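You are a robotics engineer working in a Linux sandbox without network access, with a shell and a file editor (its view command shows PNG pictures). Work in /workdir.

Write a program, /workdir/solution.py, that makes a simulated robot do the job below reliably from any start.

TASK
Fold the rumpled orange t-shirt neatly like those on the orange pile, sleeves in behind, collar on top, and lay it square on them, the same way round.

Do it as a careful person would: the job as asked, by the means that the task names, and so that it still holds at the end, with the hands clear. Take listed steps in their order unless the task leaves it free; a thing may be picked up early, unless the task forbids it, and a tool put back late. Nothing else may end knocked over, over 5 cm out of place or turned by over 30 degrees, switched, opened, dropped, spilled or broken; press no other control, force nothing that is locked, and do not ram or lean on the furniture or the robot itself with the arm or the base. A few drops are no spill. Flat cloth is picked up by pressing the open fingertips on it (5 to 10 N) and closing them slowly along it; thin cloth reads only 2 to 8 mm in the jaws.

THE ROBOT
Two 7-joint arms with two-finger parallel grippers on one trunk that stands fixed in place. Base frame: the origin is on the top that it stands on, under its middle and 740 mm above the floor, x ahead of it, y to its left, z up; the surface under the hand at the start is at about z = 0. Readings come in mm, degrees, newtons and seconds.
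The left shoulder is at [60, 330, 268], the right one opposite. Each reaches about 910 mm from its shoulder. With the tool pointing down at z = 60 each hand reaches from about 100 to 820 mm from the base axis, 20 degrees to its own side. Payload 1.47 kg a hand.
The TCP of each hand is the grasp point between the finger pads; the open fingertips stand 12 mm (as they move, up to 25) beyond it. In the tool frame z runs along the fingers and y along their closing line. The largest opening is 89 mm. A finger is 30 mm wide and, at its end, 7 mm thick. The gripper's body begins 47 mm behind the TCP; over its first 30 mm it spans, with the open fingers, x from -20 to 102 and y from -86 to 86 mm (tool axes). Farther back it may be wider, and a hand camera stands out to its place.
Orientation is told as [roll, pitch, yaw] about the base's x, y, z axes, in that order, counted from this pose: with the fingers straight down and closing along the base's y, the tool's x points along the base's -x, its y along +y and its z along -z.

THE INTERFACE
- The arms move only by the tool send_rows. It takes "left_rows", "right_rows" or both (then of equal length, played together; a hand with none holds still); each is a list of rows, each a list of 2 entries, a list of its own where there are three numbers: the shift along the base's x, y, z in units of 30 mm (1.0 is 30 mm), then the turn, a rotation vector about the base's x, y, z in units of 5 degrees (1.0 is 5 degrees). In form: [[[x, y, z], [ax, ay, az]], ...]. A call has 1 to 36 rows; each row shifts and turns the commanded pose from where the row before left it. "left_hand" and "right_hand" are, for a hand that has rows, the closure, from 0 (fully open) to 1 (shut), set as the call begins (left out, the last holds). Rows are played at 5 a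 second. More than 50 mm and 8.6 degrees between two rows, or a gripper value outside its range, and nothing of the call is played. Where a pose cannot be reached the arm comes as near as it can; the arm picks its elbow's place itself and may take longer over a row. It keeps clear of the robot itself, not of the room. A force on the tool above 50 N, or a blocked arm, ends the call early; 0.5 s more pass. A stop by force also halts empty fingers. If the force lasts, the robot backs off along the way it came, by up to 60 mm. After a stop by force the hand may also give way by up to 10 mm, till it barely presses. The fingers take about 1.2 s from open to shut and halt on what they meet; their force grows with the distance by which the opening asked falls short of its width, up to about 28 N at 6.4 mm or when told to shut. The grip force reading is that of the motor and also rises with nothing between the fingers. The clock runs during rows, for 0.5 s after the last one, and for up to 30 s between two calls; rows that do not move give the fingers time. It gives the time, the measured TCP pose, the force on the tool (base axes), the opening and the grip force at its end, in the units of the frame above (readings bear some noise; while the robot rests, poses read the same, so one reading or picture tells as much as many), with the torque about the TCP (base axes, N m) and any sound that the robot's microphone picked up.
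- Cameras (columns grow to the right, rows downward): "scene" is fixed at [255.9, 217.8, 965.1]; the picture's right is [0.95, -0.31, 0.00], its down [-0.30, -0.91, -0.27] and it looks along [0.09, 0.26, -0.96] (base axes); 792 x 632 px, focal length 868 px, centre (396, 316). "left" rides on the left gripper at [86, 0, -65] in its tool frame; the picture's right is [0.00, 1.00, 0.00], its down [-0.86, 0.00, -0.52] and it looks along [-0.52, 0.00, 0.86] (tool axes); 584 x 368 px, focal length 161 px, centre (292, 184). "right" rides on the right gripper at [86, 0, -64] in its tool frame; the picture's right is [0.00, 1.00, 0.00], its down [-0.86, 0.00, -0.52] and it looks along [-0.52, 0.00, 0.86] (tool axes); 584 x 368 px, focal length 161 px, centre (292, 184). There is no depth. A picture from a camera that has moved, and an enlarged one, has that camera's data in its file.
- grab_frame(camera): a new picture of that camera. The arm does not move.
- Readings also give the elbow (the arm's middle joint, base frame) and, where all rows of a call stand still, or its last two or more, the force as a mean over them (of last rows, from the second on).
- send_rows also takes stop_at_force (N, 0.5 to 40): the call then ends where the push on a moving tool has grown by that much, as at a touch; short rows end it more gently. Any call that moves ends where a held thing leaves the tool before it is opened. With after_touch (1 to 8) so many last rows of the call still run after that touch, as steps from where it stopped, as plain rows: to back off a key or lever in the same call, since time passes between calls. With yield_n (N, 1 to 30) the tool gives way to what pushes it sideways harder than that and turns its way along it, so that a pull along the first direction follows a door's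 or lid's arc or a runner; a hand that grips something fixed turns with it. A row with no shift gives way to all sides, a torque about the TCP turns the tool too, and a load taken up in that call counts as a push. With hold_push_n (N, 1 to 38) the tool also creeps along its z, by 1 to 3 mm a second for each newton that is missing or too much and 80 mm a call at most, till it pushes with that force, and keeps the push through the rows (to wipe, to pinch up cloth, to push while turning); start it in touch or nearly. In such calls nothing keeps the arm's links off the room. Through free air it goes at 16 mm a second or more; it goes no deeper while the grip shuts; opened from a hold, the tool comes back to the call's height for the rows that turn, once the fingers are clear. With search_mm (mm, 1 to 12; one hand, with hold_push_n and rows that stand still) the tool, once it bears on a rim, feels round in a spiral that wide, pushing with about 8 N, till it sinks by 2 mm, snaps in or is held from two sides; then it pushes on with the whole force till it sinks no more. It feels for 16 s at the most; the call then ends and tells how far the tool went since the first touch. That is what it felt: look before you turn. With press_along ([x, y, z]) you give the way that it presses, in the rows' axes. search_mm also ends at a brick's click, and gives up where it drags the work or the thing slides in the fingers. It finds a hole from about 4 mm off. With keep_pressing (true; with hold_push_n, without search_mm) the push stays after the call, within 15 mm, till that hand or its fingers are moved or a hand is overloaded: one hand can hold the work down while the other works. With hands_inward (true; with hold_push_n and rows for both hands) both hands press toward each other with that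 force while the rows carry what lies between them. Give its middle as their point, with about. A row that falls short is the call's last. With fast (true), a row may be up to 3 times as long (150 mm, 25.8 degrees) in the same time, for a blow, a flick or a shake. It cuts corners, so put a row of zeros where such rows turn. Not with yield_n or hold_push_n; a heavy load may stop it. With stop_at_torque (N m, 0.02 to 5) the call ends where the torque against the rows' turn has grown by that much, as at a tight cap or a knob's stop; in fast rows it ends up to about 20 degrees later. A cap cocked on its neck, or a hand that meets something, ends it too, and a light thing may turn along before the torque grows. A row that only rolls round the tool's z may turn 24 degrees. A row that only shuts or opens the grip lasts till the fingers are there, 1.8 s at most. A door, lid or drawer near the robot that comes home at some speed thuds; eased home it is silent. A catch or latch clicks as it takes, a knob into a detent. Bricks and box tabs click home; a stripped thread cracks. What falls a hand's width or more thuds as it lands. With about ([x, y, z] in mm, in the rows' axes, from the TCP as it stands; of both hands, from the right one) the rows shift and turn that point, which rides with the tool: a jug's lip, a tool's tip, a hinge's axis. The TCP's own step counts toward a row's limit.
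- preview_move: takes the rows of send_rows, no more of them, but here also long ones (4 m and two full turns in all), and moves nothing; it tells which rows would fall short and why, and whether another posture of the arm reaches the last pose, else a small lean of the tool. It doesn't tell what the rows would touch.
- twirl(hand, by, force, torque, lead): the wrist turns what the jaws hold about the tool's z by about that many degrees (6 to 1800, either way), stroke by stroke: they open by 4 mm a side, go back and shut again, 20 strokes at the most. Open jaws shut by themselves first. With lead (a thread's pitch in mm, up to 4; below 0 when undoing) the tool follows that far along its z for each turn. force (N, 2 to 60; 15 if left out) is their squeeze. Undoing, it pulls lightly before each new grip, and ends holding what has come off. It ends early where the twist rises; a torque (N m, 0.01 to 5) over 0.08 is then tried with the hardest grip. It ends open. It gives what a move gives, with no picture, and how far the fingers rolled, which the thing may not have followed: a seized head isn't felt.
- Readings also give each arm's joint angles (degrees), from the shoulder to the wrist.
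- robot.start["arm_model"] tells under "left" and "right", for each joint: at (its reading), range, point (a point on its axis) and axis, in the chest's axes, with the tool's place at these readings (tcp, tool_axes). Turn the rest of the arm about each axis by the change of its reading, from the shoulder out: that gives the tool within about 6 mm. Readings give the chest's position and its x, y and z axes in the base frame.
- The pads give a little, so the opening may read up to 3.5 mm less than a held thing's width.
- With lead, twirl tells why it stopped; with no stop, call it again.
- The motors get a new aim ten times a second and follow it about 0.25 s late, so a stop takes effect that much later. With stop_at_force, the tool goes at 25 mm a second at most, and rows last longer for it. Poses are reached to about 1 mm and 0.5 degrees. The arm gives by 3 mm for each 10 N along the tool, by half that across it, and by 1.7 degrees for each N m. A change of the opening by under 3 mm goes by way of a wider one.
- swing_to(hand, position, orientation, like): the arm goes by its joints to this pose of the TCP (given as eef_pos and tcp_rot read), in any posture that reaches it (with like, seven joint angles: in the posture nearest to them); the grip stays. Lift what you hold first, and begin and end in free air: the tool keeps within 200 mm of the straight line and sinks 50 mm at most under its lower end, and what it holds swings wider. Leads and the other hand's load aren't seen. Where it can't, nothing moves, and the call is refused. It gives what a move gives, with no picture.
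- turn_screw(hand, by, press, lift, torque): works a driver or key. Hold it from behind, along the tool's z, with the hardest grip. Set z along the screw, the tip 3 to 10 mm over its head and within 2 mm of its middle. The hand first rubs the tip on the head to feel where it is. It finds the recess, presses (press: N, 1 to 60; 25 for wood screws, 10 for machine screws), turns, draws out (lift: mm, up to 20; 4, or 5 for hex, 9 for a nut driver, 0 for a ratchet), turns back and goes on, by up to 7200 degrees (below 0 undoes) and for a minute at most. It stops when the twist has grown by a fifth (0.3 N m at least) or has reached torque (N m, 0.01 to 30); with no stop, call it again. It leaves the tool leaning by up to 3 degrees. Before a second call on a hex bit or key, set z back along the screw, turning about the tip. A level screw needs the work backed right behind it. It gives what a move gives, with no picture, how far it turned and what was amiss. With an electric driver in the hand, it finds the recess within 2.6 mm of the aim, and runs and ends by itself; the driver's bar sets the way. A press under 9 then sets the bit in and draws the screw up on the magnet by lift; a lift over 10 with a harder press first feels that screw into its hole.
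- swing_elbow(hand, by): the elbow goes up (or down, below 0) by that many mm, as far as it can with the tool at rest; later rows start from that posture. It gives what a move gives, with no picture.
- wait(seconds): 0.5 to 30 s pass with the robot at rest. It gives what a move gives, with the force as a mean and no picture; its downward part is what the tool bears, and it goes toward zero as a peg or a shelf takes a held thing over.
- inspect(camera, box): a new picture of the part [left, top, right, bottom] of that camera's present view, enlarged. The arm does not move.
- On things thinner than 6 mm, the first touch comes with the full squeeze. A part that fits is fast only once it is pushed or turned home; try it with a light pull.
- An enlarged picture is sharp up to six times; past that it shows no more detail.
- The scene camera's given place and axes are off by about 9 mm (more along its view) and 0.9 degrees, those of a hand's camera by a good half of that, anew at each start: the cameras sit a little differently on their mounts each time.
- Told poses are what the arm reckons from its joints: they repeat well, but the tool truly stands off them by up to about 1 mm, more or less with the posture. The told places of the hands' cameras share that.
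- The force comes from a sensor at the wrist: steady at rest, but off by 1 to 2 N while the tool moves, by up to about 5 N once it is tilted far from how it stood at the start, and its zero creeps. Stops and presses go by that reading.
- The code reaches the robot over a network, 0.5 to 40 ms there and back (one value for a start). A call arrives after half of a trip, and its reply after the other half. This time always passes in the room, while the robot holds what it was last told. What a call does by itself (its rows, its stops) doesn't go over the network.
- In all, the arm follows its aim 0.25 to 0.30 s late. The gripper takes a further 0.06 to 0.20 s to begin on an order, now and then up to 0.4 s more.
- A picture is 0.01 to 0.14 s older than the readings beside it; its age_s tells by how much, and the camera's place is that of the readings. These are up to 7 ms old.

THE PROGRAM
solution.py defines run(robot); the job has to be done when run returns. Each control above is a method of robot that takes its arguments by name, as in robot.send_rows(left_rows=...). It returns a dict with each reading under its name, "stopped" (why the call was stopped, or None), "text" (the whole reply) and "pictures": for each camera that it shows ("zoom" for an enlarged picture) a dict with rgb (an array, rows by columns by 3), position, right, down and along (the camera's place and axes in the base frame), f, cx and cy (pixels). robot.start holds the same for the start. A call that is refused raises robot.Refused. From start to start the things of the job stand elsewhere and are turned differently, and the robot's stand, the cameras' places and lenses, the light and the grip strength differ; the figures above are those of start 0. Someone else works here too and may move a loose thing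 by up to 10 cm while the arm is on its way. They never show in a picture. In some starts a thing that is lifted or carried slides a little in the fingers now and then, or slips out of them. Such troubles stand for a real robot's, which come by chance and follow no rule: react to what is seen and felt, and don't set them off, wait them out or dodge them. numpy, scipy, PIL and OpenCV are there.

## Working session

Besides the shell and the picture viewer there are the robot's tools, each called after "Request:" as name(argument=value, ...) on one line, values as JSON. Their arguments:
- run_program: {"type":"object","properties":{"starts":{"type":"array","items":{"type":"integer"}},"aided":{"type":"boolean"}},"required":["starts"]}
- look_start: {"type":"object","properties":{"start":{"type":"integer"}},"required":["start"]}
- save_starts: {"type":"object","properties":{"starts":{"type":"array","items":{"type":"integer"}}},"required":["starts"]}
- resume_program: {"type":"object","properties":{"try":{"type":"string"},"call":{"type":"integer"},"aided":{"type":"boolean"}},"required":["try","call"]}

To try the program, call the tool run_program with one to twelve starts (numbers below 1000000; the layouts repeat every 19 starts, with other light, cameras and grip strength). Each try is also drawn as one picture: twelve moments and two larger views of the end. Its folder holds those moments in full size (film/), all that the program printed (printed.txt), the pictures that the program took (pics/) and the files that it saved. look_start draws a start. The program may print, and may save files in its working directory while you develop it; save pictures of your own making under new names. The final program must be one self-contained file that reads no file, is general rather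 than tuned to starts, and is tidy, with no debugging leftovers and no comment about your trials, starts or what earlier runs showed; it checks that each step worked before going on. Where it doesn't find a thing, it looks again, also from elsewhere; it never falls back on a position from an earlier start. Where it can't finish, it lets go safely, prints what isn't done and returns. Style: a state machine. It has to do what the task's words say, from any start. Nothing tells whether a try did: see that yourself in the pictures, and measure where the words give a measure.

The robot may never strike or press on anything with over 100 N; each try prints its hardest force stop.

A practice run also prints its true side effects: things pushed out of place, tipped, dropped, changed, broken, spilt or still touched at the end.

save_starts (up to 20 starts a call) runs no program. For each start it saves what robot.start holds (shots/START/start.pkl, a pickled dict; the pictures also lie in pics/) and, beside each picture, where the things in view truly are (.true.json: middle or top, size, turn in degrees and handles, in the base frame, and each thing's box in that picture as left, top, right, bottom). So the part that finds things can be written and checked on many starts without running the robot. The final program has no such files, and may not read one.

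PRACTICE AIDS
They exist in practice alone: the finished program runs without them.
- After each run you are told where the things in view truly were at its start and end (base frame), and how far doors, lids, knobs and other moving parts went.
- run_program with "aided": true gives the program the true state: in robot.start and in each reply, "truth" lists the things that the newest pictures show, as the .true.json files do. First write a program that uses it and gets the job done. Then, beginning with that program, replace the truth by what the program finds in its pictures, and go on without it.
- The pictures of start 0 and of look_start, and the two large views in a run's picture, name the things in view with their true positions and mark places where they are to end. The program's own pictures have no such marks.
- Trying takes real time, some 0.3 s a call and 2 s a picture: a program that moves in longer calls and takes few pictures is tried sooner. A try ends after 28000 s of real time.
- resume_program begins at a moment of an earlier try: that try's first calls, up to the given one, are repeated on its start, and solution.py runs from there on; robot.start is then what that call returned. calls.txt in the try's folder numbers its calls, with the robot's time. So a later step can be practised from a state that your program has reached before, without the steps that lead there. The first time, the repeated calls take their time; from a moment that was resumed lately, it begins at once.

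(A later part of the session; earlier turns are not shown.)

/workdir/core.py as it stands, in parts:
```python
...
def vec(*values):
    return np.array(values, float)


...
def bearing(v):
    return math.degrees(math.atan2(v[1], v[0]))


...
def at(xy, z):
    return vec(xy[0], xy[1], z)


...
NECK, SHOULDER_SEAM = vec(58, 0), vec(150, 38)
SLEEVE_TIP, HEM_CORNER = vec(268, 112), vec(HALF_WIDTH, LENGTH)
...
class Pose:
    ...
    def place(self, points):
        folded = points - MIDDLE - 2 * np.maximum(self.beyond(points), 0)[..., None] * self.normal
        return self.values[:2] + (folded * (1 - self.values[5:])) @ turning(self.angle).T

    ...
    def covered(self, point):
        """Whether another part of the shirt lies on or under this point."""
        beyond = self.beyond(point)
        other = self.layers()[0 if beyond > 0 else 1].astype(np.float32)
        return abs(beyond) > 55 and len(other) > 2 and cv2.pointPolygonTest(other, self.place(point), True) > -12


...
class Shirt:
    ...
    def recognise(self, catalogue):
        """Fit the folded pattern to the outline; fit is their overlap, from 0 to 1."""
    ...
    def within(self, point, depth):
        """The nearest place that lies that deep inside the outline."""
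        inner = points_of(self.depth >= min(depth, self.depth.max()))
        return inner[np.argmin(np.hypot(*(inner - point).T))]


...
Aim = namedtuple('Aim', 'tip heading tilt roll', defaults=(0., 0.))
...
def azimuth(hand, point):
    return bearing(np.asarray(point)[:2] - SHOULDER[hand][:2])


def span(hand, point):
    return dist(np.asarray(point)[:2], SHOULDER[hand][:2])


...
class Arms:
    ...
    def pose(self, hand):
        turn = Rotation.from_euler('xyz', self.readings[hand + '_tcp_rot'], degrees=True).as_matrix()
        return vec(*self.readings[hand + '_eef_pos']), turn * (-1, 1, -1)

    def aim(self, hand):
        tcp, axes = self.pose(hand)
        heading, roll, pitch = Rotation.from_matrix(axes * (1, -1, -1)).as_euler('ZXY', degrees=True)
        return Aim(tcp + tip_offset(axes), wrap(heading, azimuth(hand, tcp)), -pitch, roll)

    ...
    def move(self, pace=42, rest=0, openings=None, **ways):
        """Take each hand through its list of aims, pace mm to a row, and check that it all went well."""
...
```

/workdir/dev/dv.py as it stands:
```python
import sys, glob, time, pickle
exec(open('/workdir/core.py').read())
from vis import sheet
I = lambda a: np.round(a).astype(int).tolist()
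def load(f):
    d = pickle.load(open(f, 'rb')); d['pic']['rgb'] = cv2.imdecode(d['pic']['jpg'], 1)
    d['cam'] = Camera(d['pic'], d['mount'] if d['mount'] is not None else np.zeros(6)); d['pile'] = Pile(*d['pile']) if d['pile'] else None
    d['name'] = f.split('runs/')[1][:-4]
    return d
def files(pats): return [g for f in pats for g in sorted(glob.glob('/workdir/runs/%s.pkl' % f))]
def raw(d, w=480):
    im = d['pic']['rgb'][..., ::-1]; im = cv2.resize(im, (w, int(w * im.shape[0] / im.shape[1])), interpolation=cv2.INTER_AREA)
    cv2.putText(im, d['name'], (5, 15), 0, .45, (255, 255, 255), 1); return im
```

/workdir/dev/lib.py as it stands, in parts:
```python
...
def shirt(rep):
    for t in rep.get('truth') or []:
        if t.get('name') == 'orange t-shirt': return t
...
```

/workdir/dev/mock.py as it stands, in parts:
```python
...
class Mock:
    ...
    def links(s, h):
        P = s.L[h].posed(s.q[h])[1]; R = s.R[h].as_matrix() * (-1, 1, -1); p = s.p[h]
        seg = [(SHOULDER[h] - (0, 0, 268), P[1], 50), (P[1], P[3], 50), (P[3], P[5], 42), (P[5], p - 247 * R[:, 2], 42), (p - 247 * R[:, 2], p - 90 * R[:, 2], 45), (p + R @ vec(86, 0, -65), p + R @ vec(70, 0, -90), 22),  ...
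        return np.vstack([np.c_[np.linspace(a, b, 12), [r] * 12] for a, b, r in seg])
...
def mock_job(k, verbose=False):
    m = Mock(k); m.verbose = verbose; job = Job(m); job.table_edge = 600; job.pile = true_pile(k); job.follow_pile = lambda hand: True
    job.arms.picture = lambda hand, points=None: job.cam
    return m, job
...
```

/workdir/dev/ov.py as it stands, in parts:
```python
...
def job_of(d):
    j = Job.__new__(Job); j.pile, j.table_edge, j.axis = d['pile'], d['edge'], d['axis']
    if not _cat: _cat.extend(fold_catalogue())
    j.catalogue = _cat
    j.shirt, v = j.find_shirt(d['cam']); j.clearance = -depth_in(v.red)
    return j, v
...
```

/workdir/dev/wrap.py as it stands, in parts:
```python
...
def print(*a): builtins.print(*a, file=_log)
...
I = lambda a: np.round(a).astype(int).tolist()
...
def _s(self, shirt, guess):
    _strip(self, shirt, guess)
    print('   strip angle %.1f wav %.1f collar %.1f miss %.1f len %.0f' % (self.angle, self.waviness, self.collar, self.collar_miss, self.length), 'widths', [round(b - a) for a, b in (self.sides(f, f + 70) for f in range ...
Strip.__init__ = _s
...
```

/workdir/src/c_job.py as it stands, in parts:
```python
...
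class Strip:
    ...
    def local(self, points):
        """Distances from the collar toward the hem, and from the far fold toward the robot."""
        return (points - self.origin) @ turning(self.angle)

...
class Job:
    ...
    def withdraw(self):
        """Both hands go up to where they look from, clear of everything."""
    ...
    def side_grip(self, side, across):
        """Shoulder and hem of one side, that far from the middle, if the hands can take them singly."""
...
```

View /workdir/pics/b.jpg

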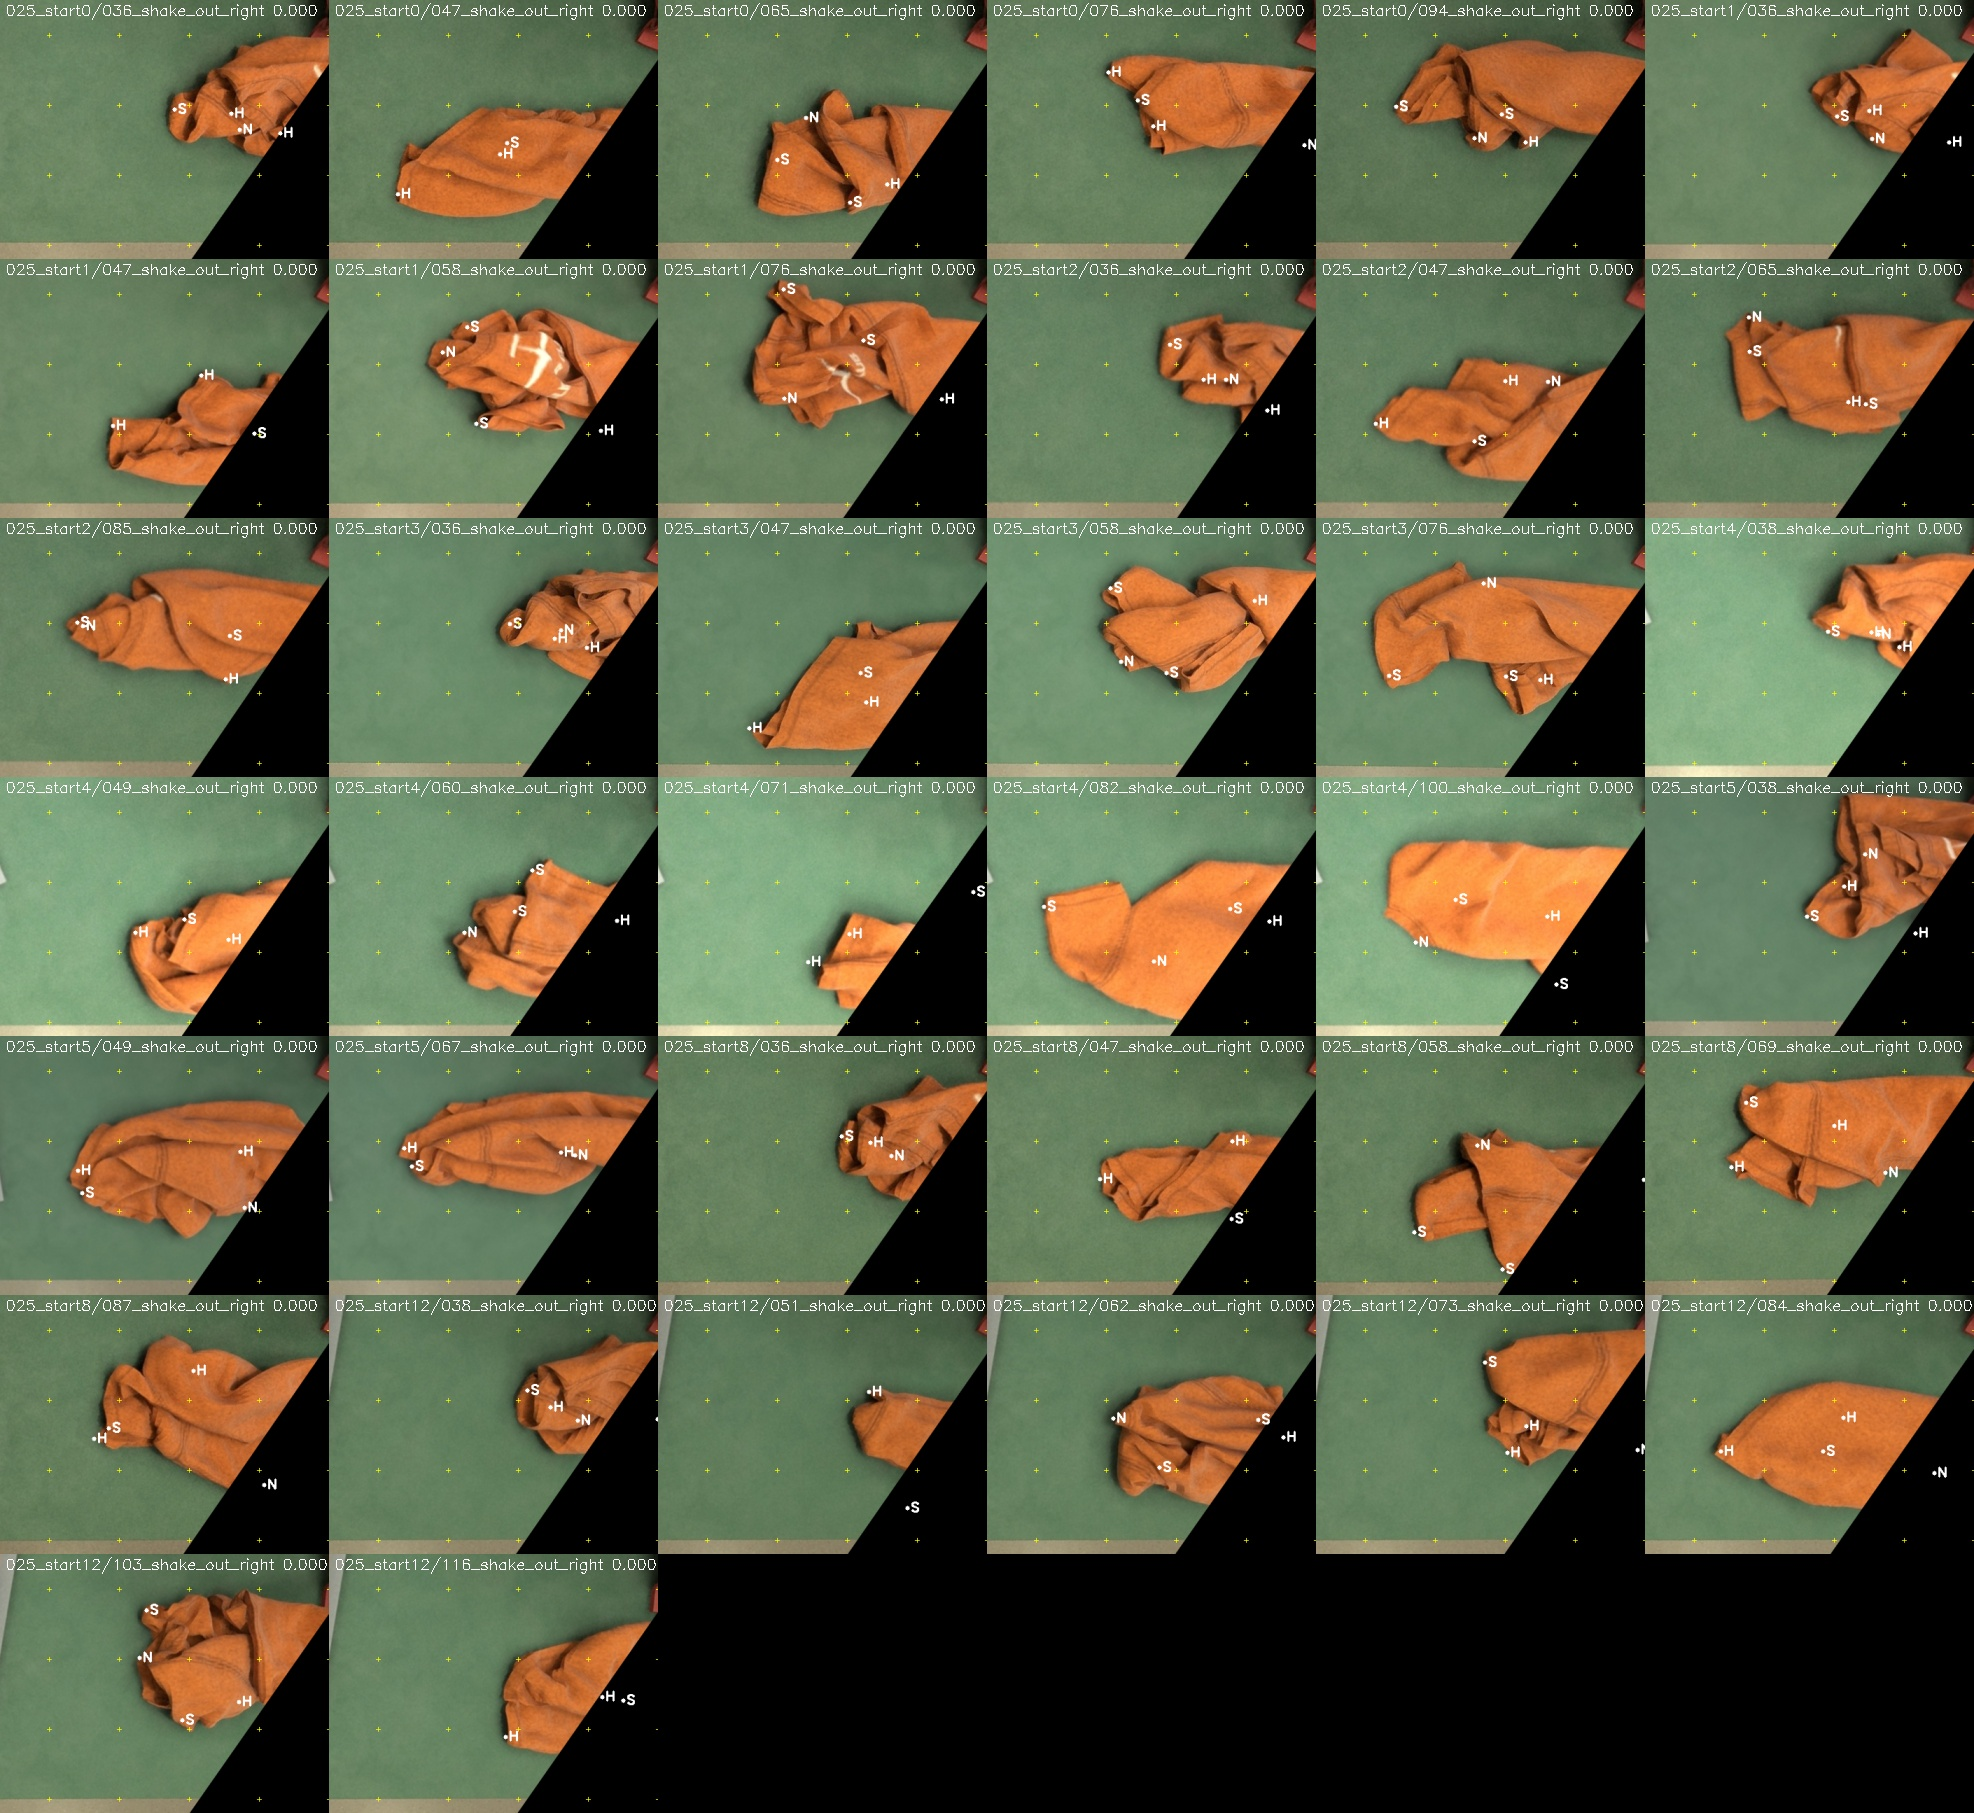

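```bash
cd /workdir/dev; cat > dbg1.py <<'E'
from ov import *
for f in files(sys.argv[1:]):
    d = load(f); j, v = job_of(d); shirt = j.shirt
    if shirt.area < 75000: continue
    shirt.recognise(j.catalogue); pose = shirt.pose
    print(d['name'], round(shirt.fit, 3))
    for side in (1, -1):
        mirror = vec(side, 1); across = 142
        shoulder = vec(across, np.interp(across, (NECK[0], SHOULDER_SEAM[0]), (0, SHOULDER_SEAM[1])) + 18) * mirror
        corner = HEM_CORNER * mirror
        tt, miss = shirt.local(vec(side * 80, 15), 130) if not pose.covered(shoulder) else (pose.place, 99)
        top = shirt.within(tt(shoulder), 14)
        print('  ', side, 'cov sh', pose.covered(shoulder), 'hem', pose.covered(corner), 'sleeve', pose.covered(SLEEVE_TIP * mirror), 'miss %.1f' % miss, I(top), round(span('right', top)), I(pose.place(corner)), round(bearing(pose.place(corner) - top)), I(pose.place(SLEEVE_TIP * mirror)), j.side_grip(side, 142))
E
python3 dbg1.py '025_start?/*assess_left' '025_start12/*assess_left'; grep -A12 'spread (after call 76' ../runs/025_start1/log.txt; grep -B2 -A14 'turn_over' ../runs/025_start3/log.txt; cat t3mock.py | head -60
```

```text
025_start0/058_assess_left 0.948
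   1 cov sh False hem False sleeve False miss 2.1 [324, 569] 937 [564, 234] -54 [270, 425] None
   -1 cov sh True hem True sleeve False miss 99.0 [504, 744] 1162 [313, 464] -124 [489, 786] None
025_start0/087_assess_left 0.927
   1 cov sh False hem True sleeve False miss 3.5 [520, 741] 1166 [298, 408] -124 [437, 744] None
   -1 cov sh False hem False sleeve False miss 2.4 [349, 546] 922 [565, 213] -57 [303, 379] None
025_start1/069_assess_left 0.832
   1 cov sh False hem False sleeve False miss 4.3 [571, 283] 798 [533, 722] 95 [670, 367] (array([571., 283.]), array([508., 708.]))
   -1 cov sh True hem True sleeve False miss 99.0 [332, 273] 662 [591, 413] 28 [305, 223] None
025_start2/058_assess_left 0.954
   1 cov sh False hem False sleeve False miss 2.3 [276, 510] 867 [579, 218] -44 [249, 352] None
   -1 cov sh False hem True sleeve False miss 1.1 [427, 717] 1109 [327, 459] -111 [514, 781] None
025_start3/069_assess_left 0.963
   1 cov sh False hem True sleeve False miss 3.3 [462, 258] 712 [342, 491] 117 [586, 203] None
   -1 cov sh False hem False sleeve False miss 1.6 [269, 436] 794 [547, 775] 51 [220, 577] None
025_start3/089_assess_left 0.956
   1 cov sh True hem True sleeve False miss 99.0 [524, 238] 733 [319, 487] 129 [538, 195] None
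   -1 cov sh False hem False sleeve False miss 2.5 [324, 388] 765 [539, 762] 60 [254, 522] (array([324., 388.]), array([529., 739.]))
025_start4/093_assess_left 0.958
   1 cov sh False hem True sleeve False miss 1.3 [497, 283] 753 [313, 530] 127 [547, 231] None
   -1 cov sh False hem False sleeve False miss 1.2 [297, 470] 834 [516, 788] 55 [244, 607] None
025_start5/060_assess_left 0.874
   1 cov sh False hem True sleeve False miss 2.7 [588, 272] 801 [352, 483] 138 [575, 216] None
   -1 cov sh False hem False sleeve False miss 3.6 [416, 353] 770 [512, 742] 76 [315, 445] (array([416., 353.]), array([529., 716.]))
025_start5/078_assess_left 0.936
   1 cov sh False hem True sleeve False miss 2.9 [593, 260] 795 [362, 497] 134 [570, 219] None
   -1 cov sh False hem False sleeve False miss 3.6 [408, 364] 776 [524, 741] 73 [316, 455] (array([408., 364.]), array([542., 722.]))
025_start5/090_assess_left 0.944
   1 cov sh False hem False sleeve False miss 1.6 [204, 527] 869 [417, 138] -61 [131, 391] None
   -1 cov sh False hem True sleeve False miss 2.2 [416, 664] 1056 [478, 322] -80 [545, 686] None
025_start8/080_assess_left 0.873
   1 cov sh False hem False sleeve False miss 1.5 [296, 512] 874 [565, 197] -50 [247, 352] None
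   -1 cov sh False hem True sleeve False miss 2.9 [499, 668] 1090 [362, 380] -115 [481, 726] None
025_start12/095_assess_left 0.934
   1 cov sh False hem False sleeve False miss 1.6 [266, 511] 866 [584, 213] -43 [241, 348] None
   -1 cov sh False hem True sleeve False miss 1.6 [430, 701] 1095 [359, 445] -106 [523, 758] None
== spread (after call 76)
   grip [306, 409, 0] 49
#77 1026r 175.9s | R [306, 406, 176] F[0.5, 0.2, -0.1] w37.7 ex193 
     ! right hand out of reach, approached as far as the arm can: row 10 (row 10: the arm would meet the other arm; short by 34.0 mm and 1.0 degrees)
spread: the right hand fell short: None
== recover (after call 77)
#78 1033r 177.0s | R [306, 406, 176] F[0.6, 0.1, 0.0] w44.7 ex193 
#79 1037r 177.8s | R [306, 406, 176] F[0.5, 0.1, 0.1] w44.7 ex193 
#80 1064r 182.0s | R [380, -330, 323] F[0.0, -0.5, 0.1] w44.7 ex-45 
#81 1091r 186.9s | L [442, 270, 636] F[-0.1, -0.1, -0.4] w5.2 ex47 
#82 1120r 191.7s | L [440, 740, 181] F[0.2, 0.1, 0.2] w4.7 ex182 
#83 1129r 192.8s | L [440, 751, 74] F[0.2, 0.3, 0.9] w4.7 ex217 
#84 1137r 194.2s | L [439, 750, 73] F[-0.1, 0.3, 0.4] w40.0 ex217 
#89 picture 089_assess_left
   area 103449 ink 0 fit 0.956 [523.15, 453.84, 322.15, 44.36, 50.56, 0.05, 0.01]
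== turn_over (after call 89)
   grip [[324, 389], [529, 739]]
#90 1399r 214.9s | L [530, 739, 33] F[0.2, 0.0, 0.6] w38.4 ex161 | R [325, 391, 36] F[1.0, -0.1, 0.4] w37.5 ex78 
#91 1409r 216.4s | L [531, 739, 26] F[-0.2, -0.8, 5.4] w38.9 ex161 | R [326, 395, 32] F[-0.5, -1.4, 5.2] w37.5 ex80 hold_push_n
#92 1436r 222.0s | L [532, 739, 26] F[0.3, -1.1, 5.9] w4.4 ex161 | R [328, 396, 33] F[1.4, -0.4, 7.0] w4.8 ex80 hold_push_n
#93 1455r 225.6s | L [301, 656, 306] F[0.2, -0.1, -0.2] w4.4 ex-38 | R [252, 284, 305] F[0.4, -0.1, -0.5] w4.4 ex57 
#94 1463r 227.1s swing left [-38, 402, 540] [27, 332, 564] 
#95 1473r 228.7s | L [184, 614, 429] F[0.2, -0.2, 0.0] w4.4 ex-40 | R [213, 225, 428] F[0.3, 0.0, -0.6] w4.4 ex50 
#96 1481r 230.3s | L [183, 629, 429] F[0.0, -1.1, -0.1] w4.4 ex-32 | R [214, 209, 428] F[0.0, 1.0, -0.5] w4.4 ex50 stop_at_force
#97 1509r 234.9s | L [550, 646, 36] F[-0.4, -0.1, 0.3] w4.4 ex252 | R [578, 231, 37] F[0.3, 0.4, 0.2] w4.4 ex214 
#98 1517r 236.1s | L [550, 646, 35] F[0.2, 0.3, 0.0] w24.4 ex252 | R [578, 230, 38] F[0.3, -0.3, 0.0] w23.7 ex213 
#99 1526r 238.3s | L [571, 647, 114] F[-0.4, 0.1, 0.2] w24.4 ex241 | R [600, 231, 118] F[0.4, -0.1, -0.7] w23.7 ex220 
#100 1528r 239.4s | L [571, 647, 114] F[-0.3, 0.0, 0.0] w45.5 ex241 | R [600, 231, 118] F[0.3, -0.1, -0.6] w44.4 ex220 
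#101 1530r 241.0s | L [571, 647, 152] F[-0.3, 0.0, 0.0] w45.5 ex231 | R [599, 230, 155] F[0.7, 0.2, -0.3] w44.4 ex212 
#102 1535r 244.6s | L [440, 500, 591] F[-0.2, 0.4, 0.1] w88.8 ex42 | R [377, -95, 335] F[0.6, -0.2, 0.0] w88.3 ex67 
from mock import *
def run_t3(k, verbose=False):
    m, job = mock_job(k, False)
    job.cam = old('020_start2/012_flapB'); job.withdraw()
    job.look_at_strip = lambda: (lambda sh: (sh, Strip(sh, 97)))(job.look())
    m.worst = {}; f = m.send_rows
    def g(**kw):
        keep = m.worst; m.worst = {}; r = f(**kw)
        if verbose: print('    ', I(m.p['left']), I(m.p['right']), I(job.arms.aim('left')[1:]), m.worst)
        for kk, v in keep.items(): m.note(kk, v)
        return r
    m.send_rows = g
    job.lay_on_pile(); print(k, I(job.pile.centre), job.pile.angle, m.worst)
if len(sys.argv) > 1: run_t3(int(sys.argv[1]), True)
else:
    for k in range(19): run_t3(k)
```

```bash
cd /workdir/dev; cat mock.py; sed -n '/^ *7[0-9]/p' ../runs/025_start1/calls.txt | cut -c1-300; head -5 ../runs/025_start1/calls.txt | cut -c1-200;  sed -n '/^#7[0-7] /p' ../runs/025_start1/log.txt
```

```text
from dv import *
import json
class Mock:
    class Refused(Exception): pass
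    def __init__(s, k):
        s.start = pickle.load(open('/workdir/shots/%d/start.pkl' % k, 'rb'))
        s.L = {h: Linkage(s.start['arm_model'][h], s.start['chest position']) for h in HANDS}
        s.q = {h: np.array(s.start[h + '_joint angles']) for h in HANDS}
        s.p = {h: vec(*s.start[h + '_eef_pos']) for h in HANDS}
        s.R = {h: Rotation.from_euler('xyz', s.start[h + '_tcp_rot'], degrees=True) for h in HANDS}
        s.w = dict.fromkeys(HANDS, 89.); s.t = 0; s.verbose = True; s.worst = {}
    def note(s, k, v): s.worst[k] = min(s.worst.get(k, 1e9), round(float(v)))
    def reply(s, stop=None):
        r = {'stopped': stop, 'clock': s.t}
        for h in HANDS:
            r.update({h + '_eef_pos': s.p[h].tolist(), h + '_tcp_rot': s.R[h].as_euler('xyz', degrees=True).tolist(), h + '_gripper_width': s.w[h], h + '_joint angles': s.q[h].tolist()})
        return r
    def links(s, h):
        P = s.L[h].posed(s.q[h])[1]; R = s.R[h].as_matrix() * (-1, 1, -1); p = s.p[h]
        seg = [(SHOULDER[h] - (0, 0, 268), P[1], 50), (P[1], P[3], 50), (P[3], P[5], 42), (P[5], p - 247 * R[:, 2], 42), (p - 247 * R[:, 2], p - 90 * R[:, 2], 45), (p + R @ vec(86, 0, -65), p + R @ vec(70, 0, -90), 22), (p, p - 60 * R[:, 2], 22)]
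        return np.vstack([np.c_[np.linspace(a, b, 12), [r] * 12] for a, b, r in seg])
    def send_rows(s, **kw):
        hs = [h for h in HANDS if h + '_rows' in kw]; n = len(kw[hs[0] + '_rows']); assert 1 <= n <= 36
        if 'stop_at_force' in kw: n = min(n, 4)
        for i in range(n):
            for h in hs:
                row = kw[h + '_rows'][i]; assert np.linalg.norm(row[0]) * 30 <= 50 and np.linalg.norm(row[1]) * 5 <= 8.6
                for _ in range(2):
                    half = np.array(row) / 2; s.q[h] = s.q[h] + s.L[h].step(s.q[h] + s.L[h].step(s.q[h], half) / 2, half)
                s.p[h] = s.p[h] + np.array(row[0]) * 30; s.R[h] = Rotation.from_rotvec(np.array(row[1]) * 5, degrees=True) * s.R[h]
                P = s.L[h].posed(s.q[h])[1]
                s.note(h[0] + 'ex', P[3][0]); s.note(h[0] + 'reach', 648 - dist(P[1], P[5])); s.note(h[0] + 'j7', 175 - abs(s.q[h][6])); s.note(h[0] + 'j6', 178 - s.q[h][5])
            a, b = s.links('left'), s.links('right')
            s.note('gap', (np.linalg.norm(a[:, None, :3] - b[None, :, :3], axis=2) - a[:, None, 3] - b[None, :, 3]).min())
            s.note('post', min((np.hypot(*c[12:, :2].T) - c[12:, 3] - 45).min() for c in (a, b)))
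        for h in hs:
            if h + '_hand' in kw: s.w[h] = max(4, 89 * (1 - kw[h + '_hand']))
        s.t += n / 5 + .5
        if s.verbose: print('   %5.1f' % s.t, n, *['%s %s ex%d' % (h[0], I(s.p[h]), s.L[h].posed(s.q[h])[1][3][0]) for h in hs])
        return s.reply()
    def swing_elbow(s, hand, by):
        L = s.L[hand]; s.note('swings', s.worst.get('swings', 0) - 1)
        for _ in range(60):
            axes, P = L.posed(s.q[hand]); J = np.vstack([np.cross(axes, P[7] - P[:7]).T / 1000, axes.T]); nul = np.linalg.svd(J)[2][-1]
            z = [L.posed(s.q[hand] + d * nul)[1][3][2] for d in (-1.5, 0, 1.5)]
            if np.argmax(z) == 1: break
            s.q[hand] = s.q[hand] + 1.5 * (np.argmax(z) - 1) * nul
        s.t += 1.2
        return s.reply()
def true_pile(k):
    tr = json.load(open(glob.glob('/workdir/shots/%d/pics/*right.true.json' % k)[0]))['things']
    T = max((t for t in tr if t['name'].startswith('folded')), key=lambda t: t['centre'][2])
    return Pile(vec(*T['centre'][:2]) - (0, 4), T['yaw'] - 91, 221, 196, 50, np.zeros((1, 2)))
def mock_job(k, verbose=False):
    m = Mock(k); m.verbose = verbose; job = Job(m); job.table_edge = 600; job.pile = true_pile(k); job.follow_pile = lambda hand: True
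    job.arms.picture = lambda hand, points=None: job.cam
    return m, job
def old(f): return Camera(pickle.load(open(glob.glob('/workdir/runs/%s.pkl' % f)[0], 'rb'))['pic'])
if __name__ == '__main__':
    for k in map(int, sys.argv[1:]):
        m, job = mock_job(k, len(sys.argv) == 2); print('layout', k, I(job.pile.centre), job.pile.angle)
        for pic, state in (('009_start2/005_diag', 'assess'), ('007_start1/008_laid2', None), ('017_start2/017_flat', None if 0 else 'assess'), ('017_start2/017_flat', None), ('018_start2/012_flat', 'fold_near_side'), ('020_start2/012_flapB', 'lay_on_pile')):
            job.cam = old(pic); st = getattr(job, state) if state else nxt
            if state in ('fold_near_side', 'lay_on_pile'):
                job.look_at_strip = lambda: (lambda sh: (sh, Strip(sh, 97)))(job.look())
            m.worst = {}
            try:
                nxt = st()
                if nxt.__name__ == 'spread': print('  ', st.__name__, m.worst); m.worst = {}; st = nxt; nxt = st()
            except Setback as e: print('   SETBACK', e); job.put_down()
            print('  ', st.__name__, '->', nxt.__name__, m.worst, '%.0fs' % m.t, job.axis)
70 152.9 s send_rows
71 154.4 s send_rows
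72 160.0 s send_rows
73 165.6 s send_rows
74 170.3 s send_rows
75 172.5 s send_rows
76 172.5 s inspect
77 175.9 s send_rows
78 177.0 s send_rows
79 177.8 s send_rows
1 5.0 s send_rows
2 6.3 s send_rows
3 6.3 s grab_frame
4 8.0 s send_rows
5 8.0 s inspect
#70 873r 152.9s | L [514, 707, 33] F[-0.1, 0.4, 0.5] w37.7 ex259 
#71 882r 154.4s | L [514, 707, 28] F[-0.3, 0.1, 5.5] w38.0 ex261 hold_push_n
#72 916r 160.0s | L [516, 707, 29] F[1.5, -0.3, 5.9] w7.3 ex260 hold_push_n
#73 956r 165.6s | L [438, 269, 631] F[-0.2, 0.1, -0.5] w6.0 ex38 
#74 989r 170.3s | L [440, 740, 181] F[0.4, -0.1, 0.0] w6.0 ex183 
#75 1005r 172.5s | R [400, 120, 326] F[0.6, -0.3, 0.1] w88.4 ex29 
#76 picture 076_shake_out_right
#77 1026r 175.9s | R [306, 406, 176] F[0.5, 0.2, -0.1] w37.7 ex193 
```

```bash
cd /workdir/dev; cat > gap.py <<'E'
from mock import *
def gap(m):
    a, b = m.links('left'), m.links('right')
    D = np.linalg.norm(a[:, None, :3] - b[None, :, :3], axis=2) - a[:, None, 3] - b[None, :, 3]
    i, j = np.unravel_index(D.argmin(), D.shape)
    return round(D.min()), int(i // 12), int(j // 12)
def trial(left, pt, heading, tilt):
    m, job = mock_job(1); A = job.arms; job.withdraw()
    A.move(left=[left]); A.move(right=[Aim(vec(400, 120, 300), 55, 25)])
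    out = []
    for z in (150, 90, 5):
        A.move(right=[Aim(at(pt, z), heading, tilt)]); out.append(gap(m))
    return out, round(A.aim('right').tilt)
hold = Aim(vec(440, 740, 160), 47); hem = Aim(vec(530, 740, 5), 55)
print('failed', trial(hold, (306, 409), 49, 0))
print('worked', trial(hem, (324, 389), 60, 0), trial(hold, (358, 422), 70, 0), trial(hold, (365, 413), 63, 0))
for pt in ((306, 409), (269, 436), (297, 470), (240, 350), (205, 330), (230, 470)):
    for hd, t in ((0, 0), (0, 30), (0, 40), (20, 0), (20, 30), (20, 40)):
        print(pt, hd, t, trial(hem, pt, azimuth('right', pt) + hd, t))
E
python3 gap.py
```

```text
failed ([(20, 1, 4), (37, 1, 4), (68, 1, 4)], 28)
worked ([(36, 1, 4), (42, 1, 4), (75, 1, 4)], 23) ([(107, 1, 4), (123, 1, 4), (153, 1, 4)], 36) ([(99, 1, 4), (115, 1, 4), (144, 1, 4)], 34)
(306, 409) 0 0 ([(31, 1, 4), (41, 1, 4), (75, 1, 4)], 26)
(306, 409) 0 30 ([(35, 1, 4), (51, 1, 4), (83, 1, 4)], 30)
(306, 409) 0 40 ([(54, 1, 4), (74, 1, 4), (106, 1, 4)], 40)
(306, 409) 20 0 ([(57, 1, 4), (75, 1, 4), (110, 1, 4)], 28)
(306, 409) 20 30 ([(60, 1, 4), (82, 1, 4), (117, 1, 4)], 30)
(306, 409) 20 40 ([(70, 1, 5), (111, 1, 4), (150, 1, 4)], 40)
(269, 436) 0 0 ([(-1, 1, 4), (14, 1, 4), (52, 1, 4)], 31)
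(269, 436) 0 30 ([(-1, 1, 4), (14, 1, 4), (52, 1, 4)], 31)
(269, 436) 0 40 ([(17, 1, 4), (38, 1, 4), (73, 1, 4)], 40)
(269, 436) 20 0 ([(29, 1, 4), (50, 1, 4), (92, 1, 4)], 33)
(269, 436) 20 30 ([(29, 1, 4), (50, 1, 4), (92, 1, 4)], 33)
(269, 436) 20 40 ([(46, 1, 5), (75, 1, 4), (116, 1, 4)], 40)
(297, 470) 0 0 ([(18, 1, 4), (41, 1, 4), (93, 0, 4)], 48)
(297, 470) 0 30 ([(18, 1, 4), (41, 1, 4), (93, 0, 4)], 48)
(297, 470) 0 40 ([(18, 1, 4), (41, 1, 4), (93, 0, 4)], 48)
(297, 470) 20 0 ([(60, 2, 5), (94, 1, 4), (146, 0, 2)], 53)
(297, 470) 20 30 ([(60, 2, 5), (94, 1, 4), (143, 0, 2)], 53)
(297, 470) 20 40 ([(60, 2, 5), (94, 1, 4), (142, 0, 2)], 53)
(240, 350) 0 0 ([(1, 1, 4), (1, 1, 4), (28, 1, 4)], 7)
(240, 350) 0 30 ([(35, 1, 5), (54, 1, 4), (74, 0, 4)], 30)
(240, 350) 0 40 ([(39, 1, 5), (74, 1, 4), (74, 0, 4)], 40)
(240, 350) 20 0 ([(10, 1, 4), (10, 1, 4), (34, 1, 4)], 7)
(240, 350) 20 30 ([(31, 1, 5), (73, 1, 5), (91, 0, 4)], 30)
(240, 350) 20 40 ([(36, 1, 5), (78, 1, 5), (96, 0, 4)], 40)
(205, 330) 0 0 ([(-13, 1, 4), (-17, 1, 4), (5, 1, 4)], 0)
(205, 330) 0 30 ([(17, 1, 5), (47, 0, 4), (48, 0, 4)], 30)
(205, 330) 0 40 ([(21, 1, 5), (51, 0, 4), (50, 0, 4)], 40)
(205, 330) 20 0 ([(-11, 1, 4), (-16, 1, 4), (5, 1, 4)], 0)
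(205, 330) 20 30 ([(11, 1, 5), (51, 1, 5), (63, 0, 4)], 30)
(205, 330) 20 40 ([(16, 1, 5), (56, 1, 5), (71, 0, 4)], 40)
(230, 470) 0 0 ([(-30, 1, 4), (-10, 1, 4), (36, 1, 4)], 39)
(230, 470) 0 30 ([(-30, 1, 4), (-10, 1, 4), (36, 1, 4)], 39)
(230, 470) 0 40 ([(-26, 1, 4), (-3, 1, 4), (39, 1, 4)], 40)
(230, 470) 20 0 ([(8, 1, 4), (35, 1, 4), (90, 1, 4)], 43)
(230, 470) 20 30 ([(8, 1, 4), (35, 1, 4), (90, 1, 4)], 43)
(230, 470) 20 40 ([(8, 1, 4), (35, 1, 4), (90, 1, 4)], 43)
```

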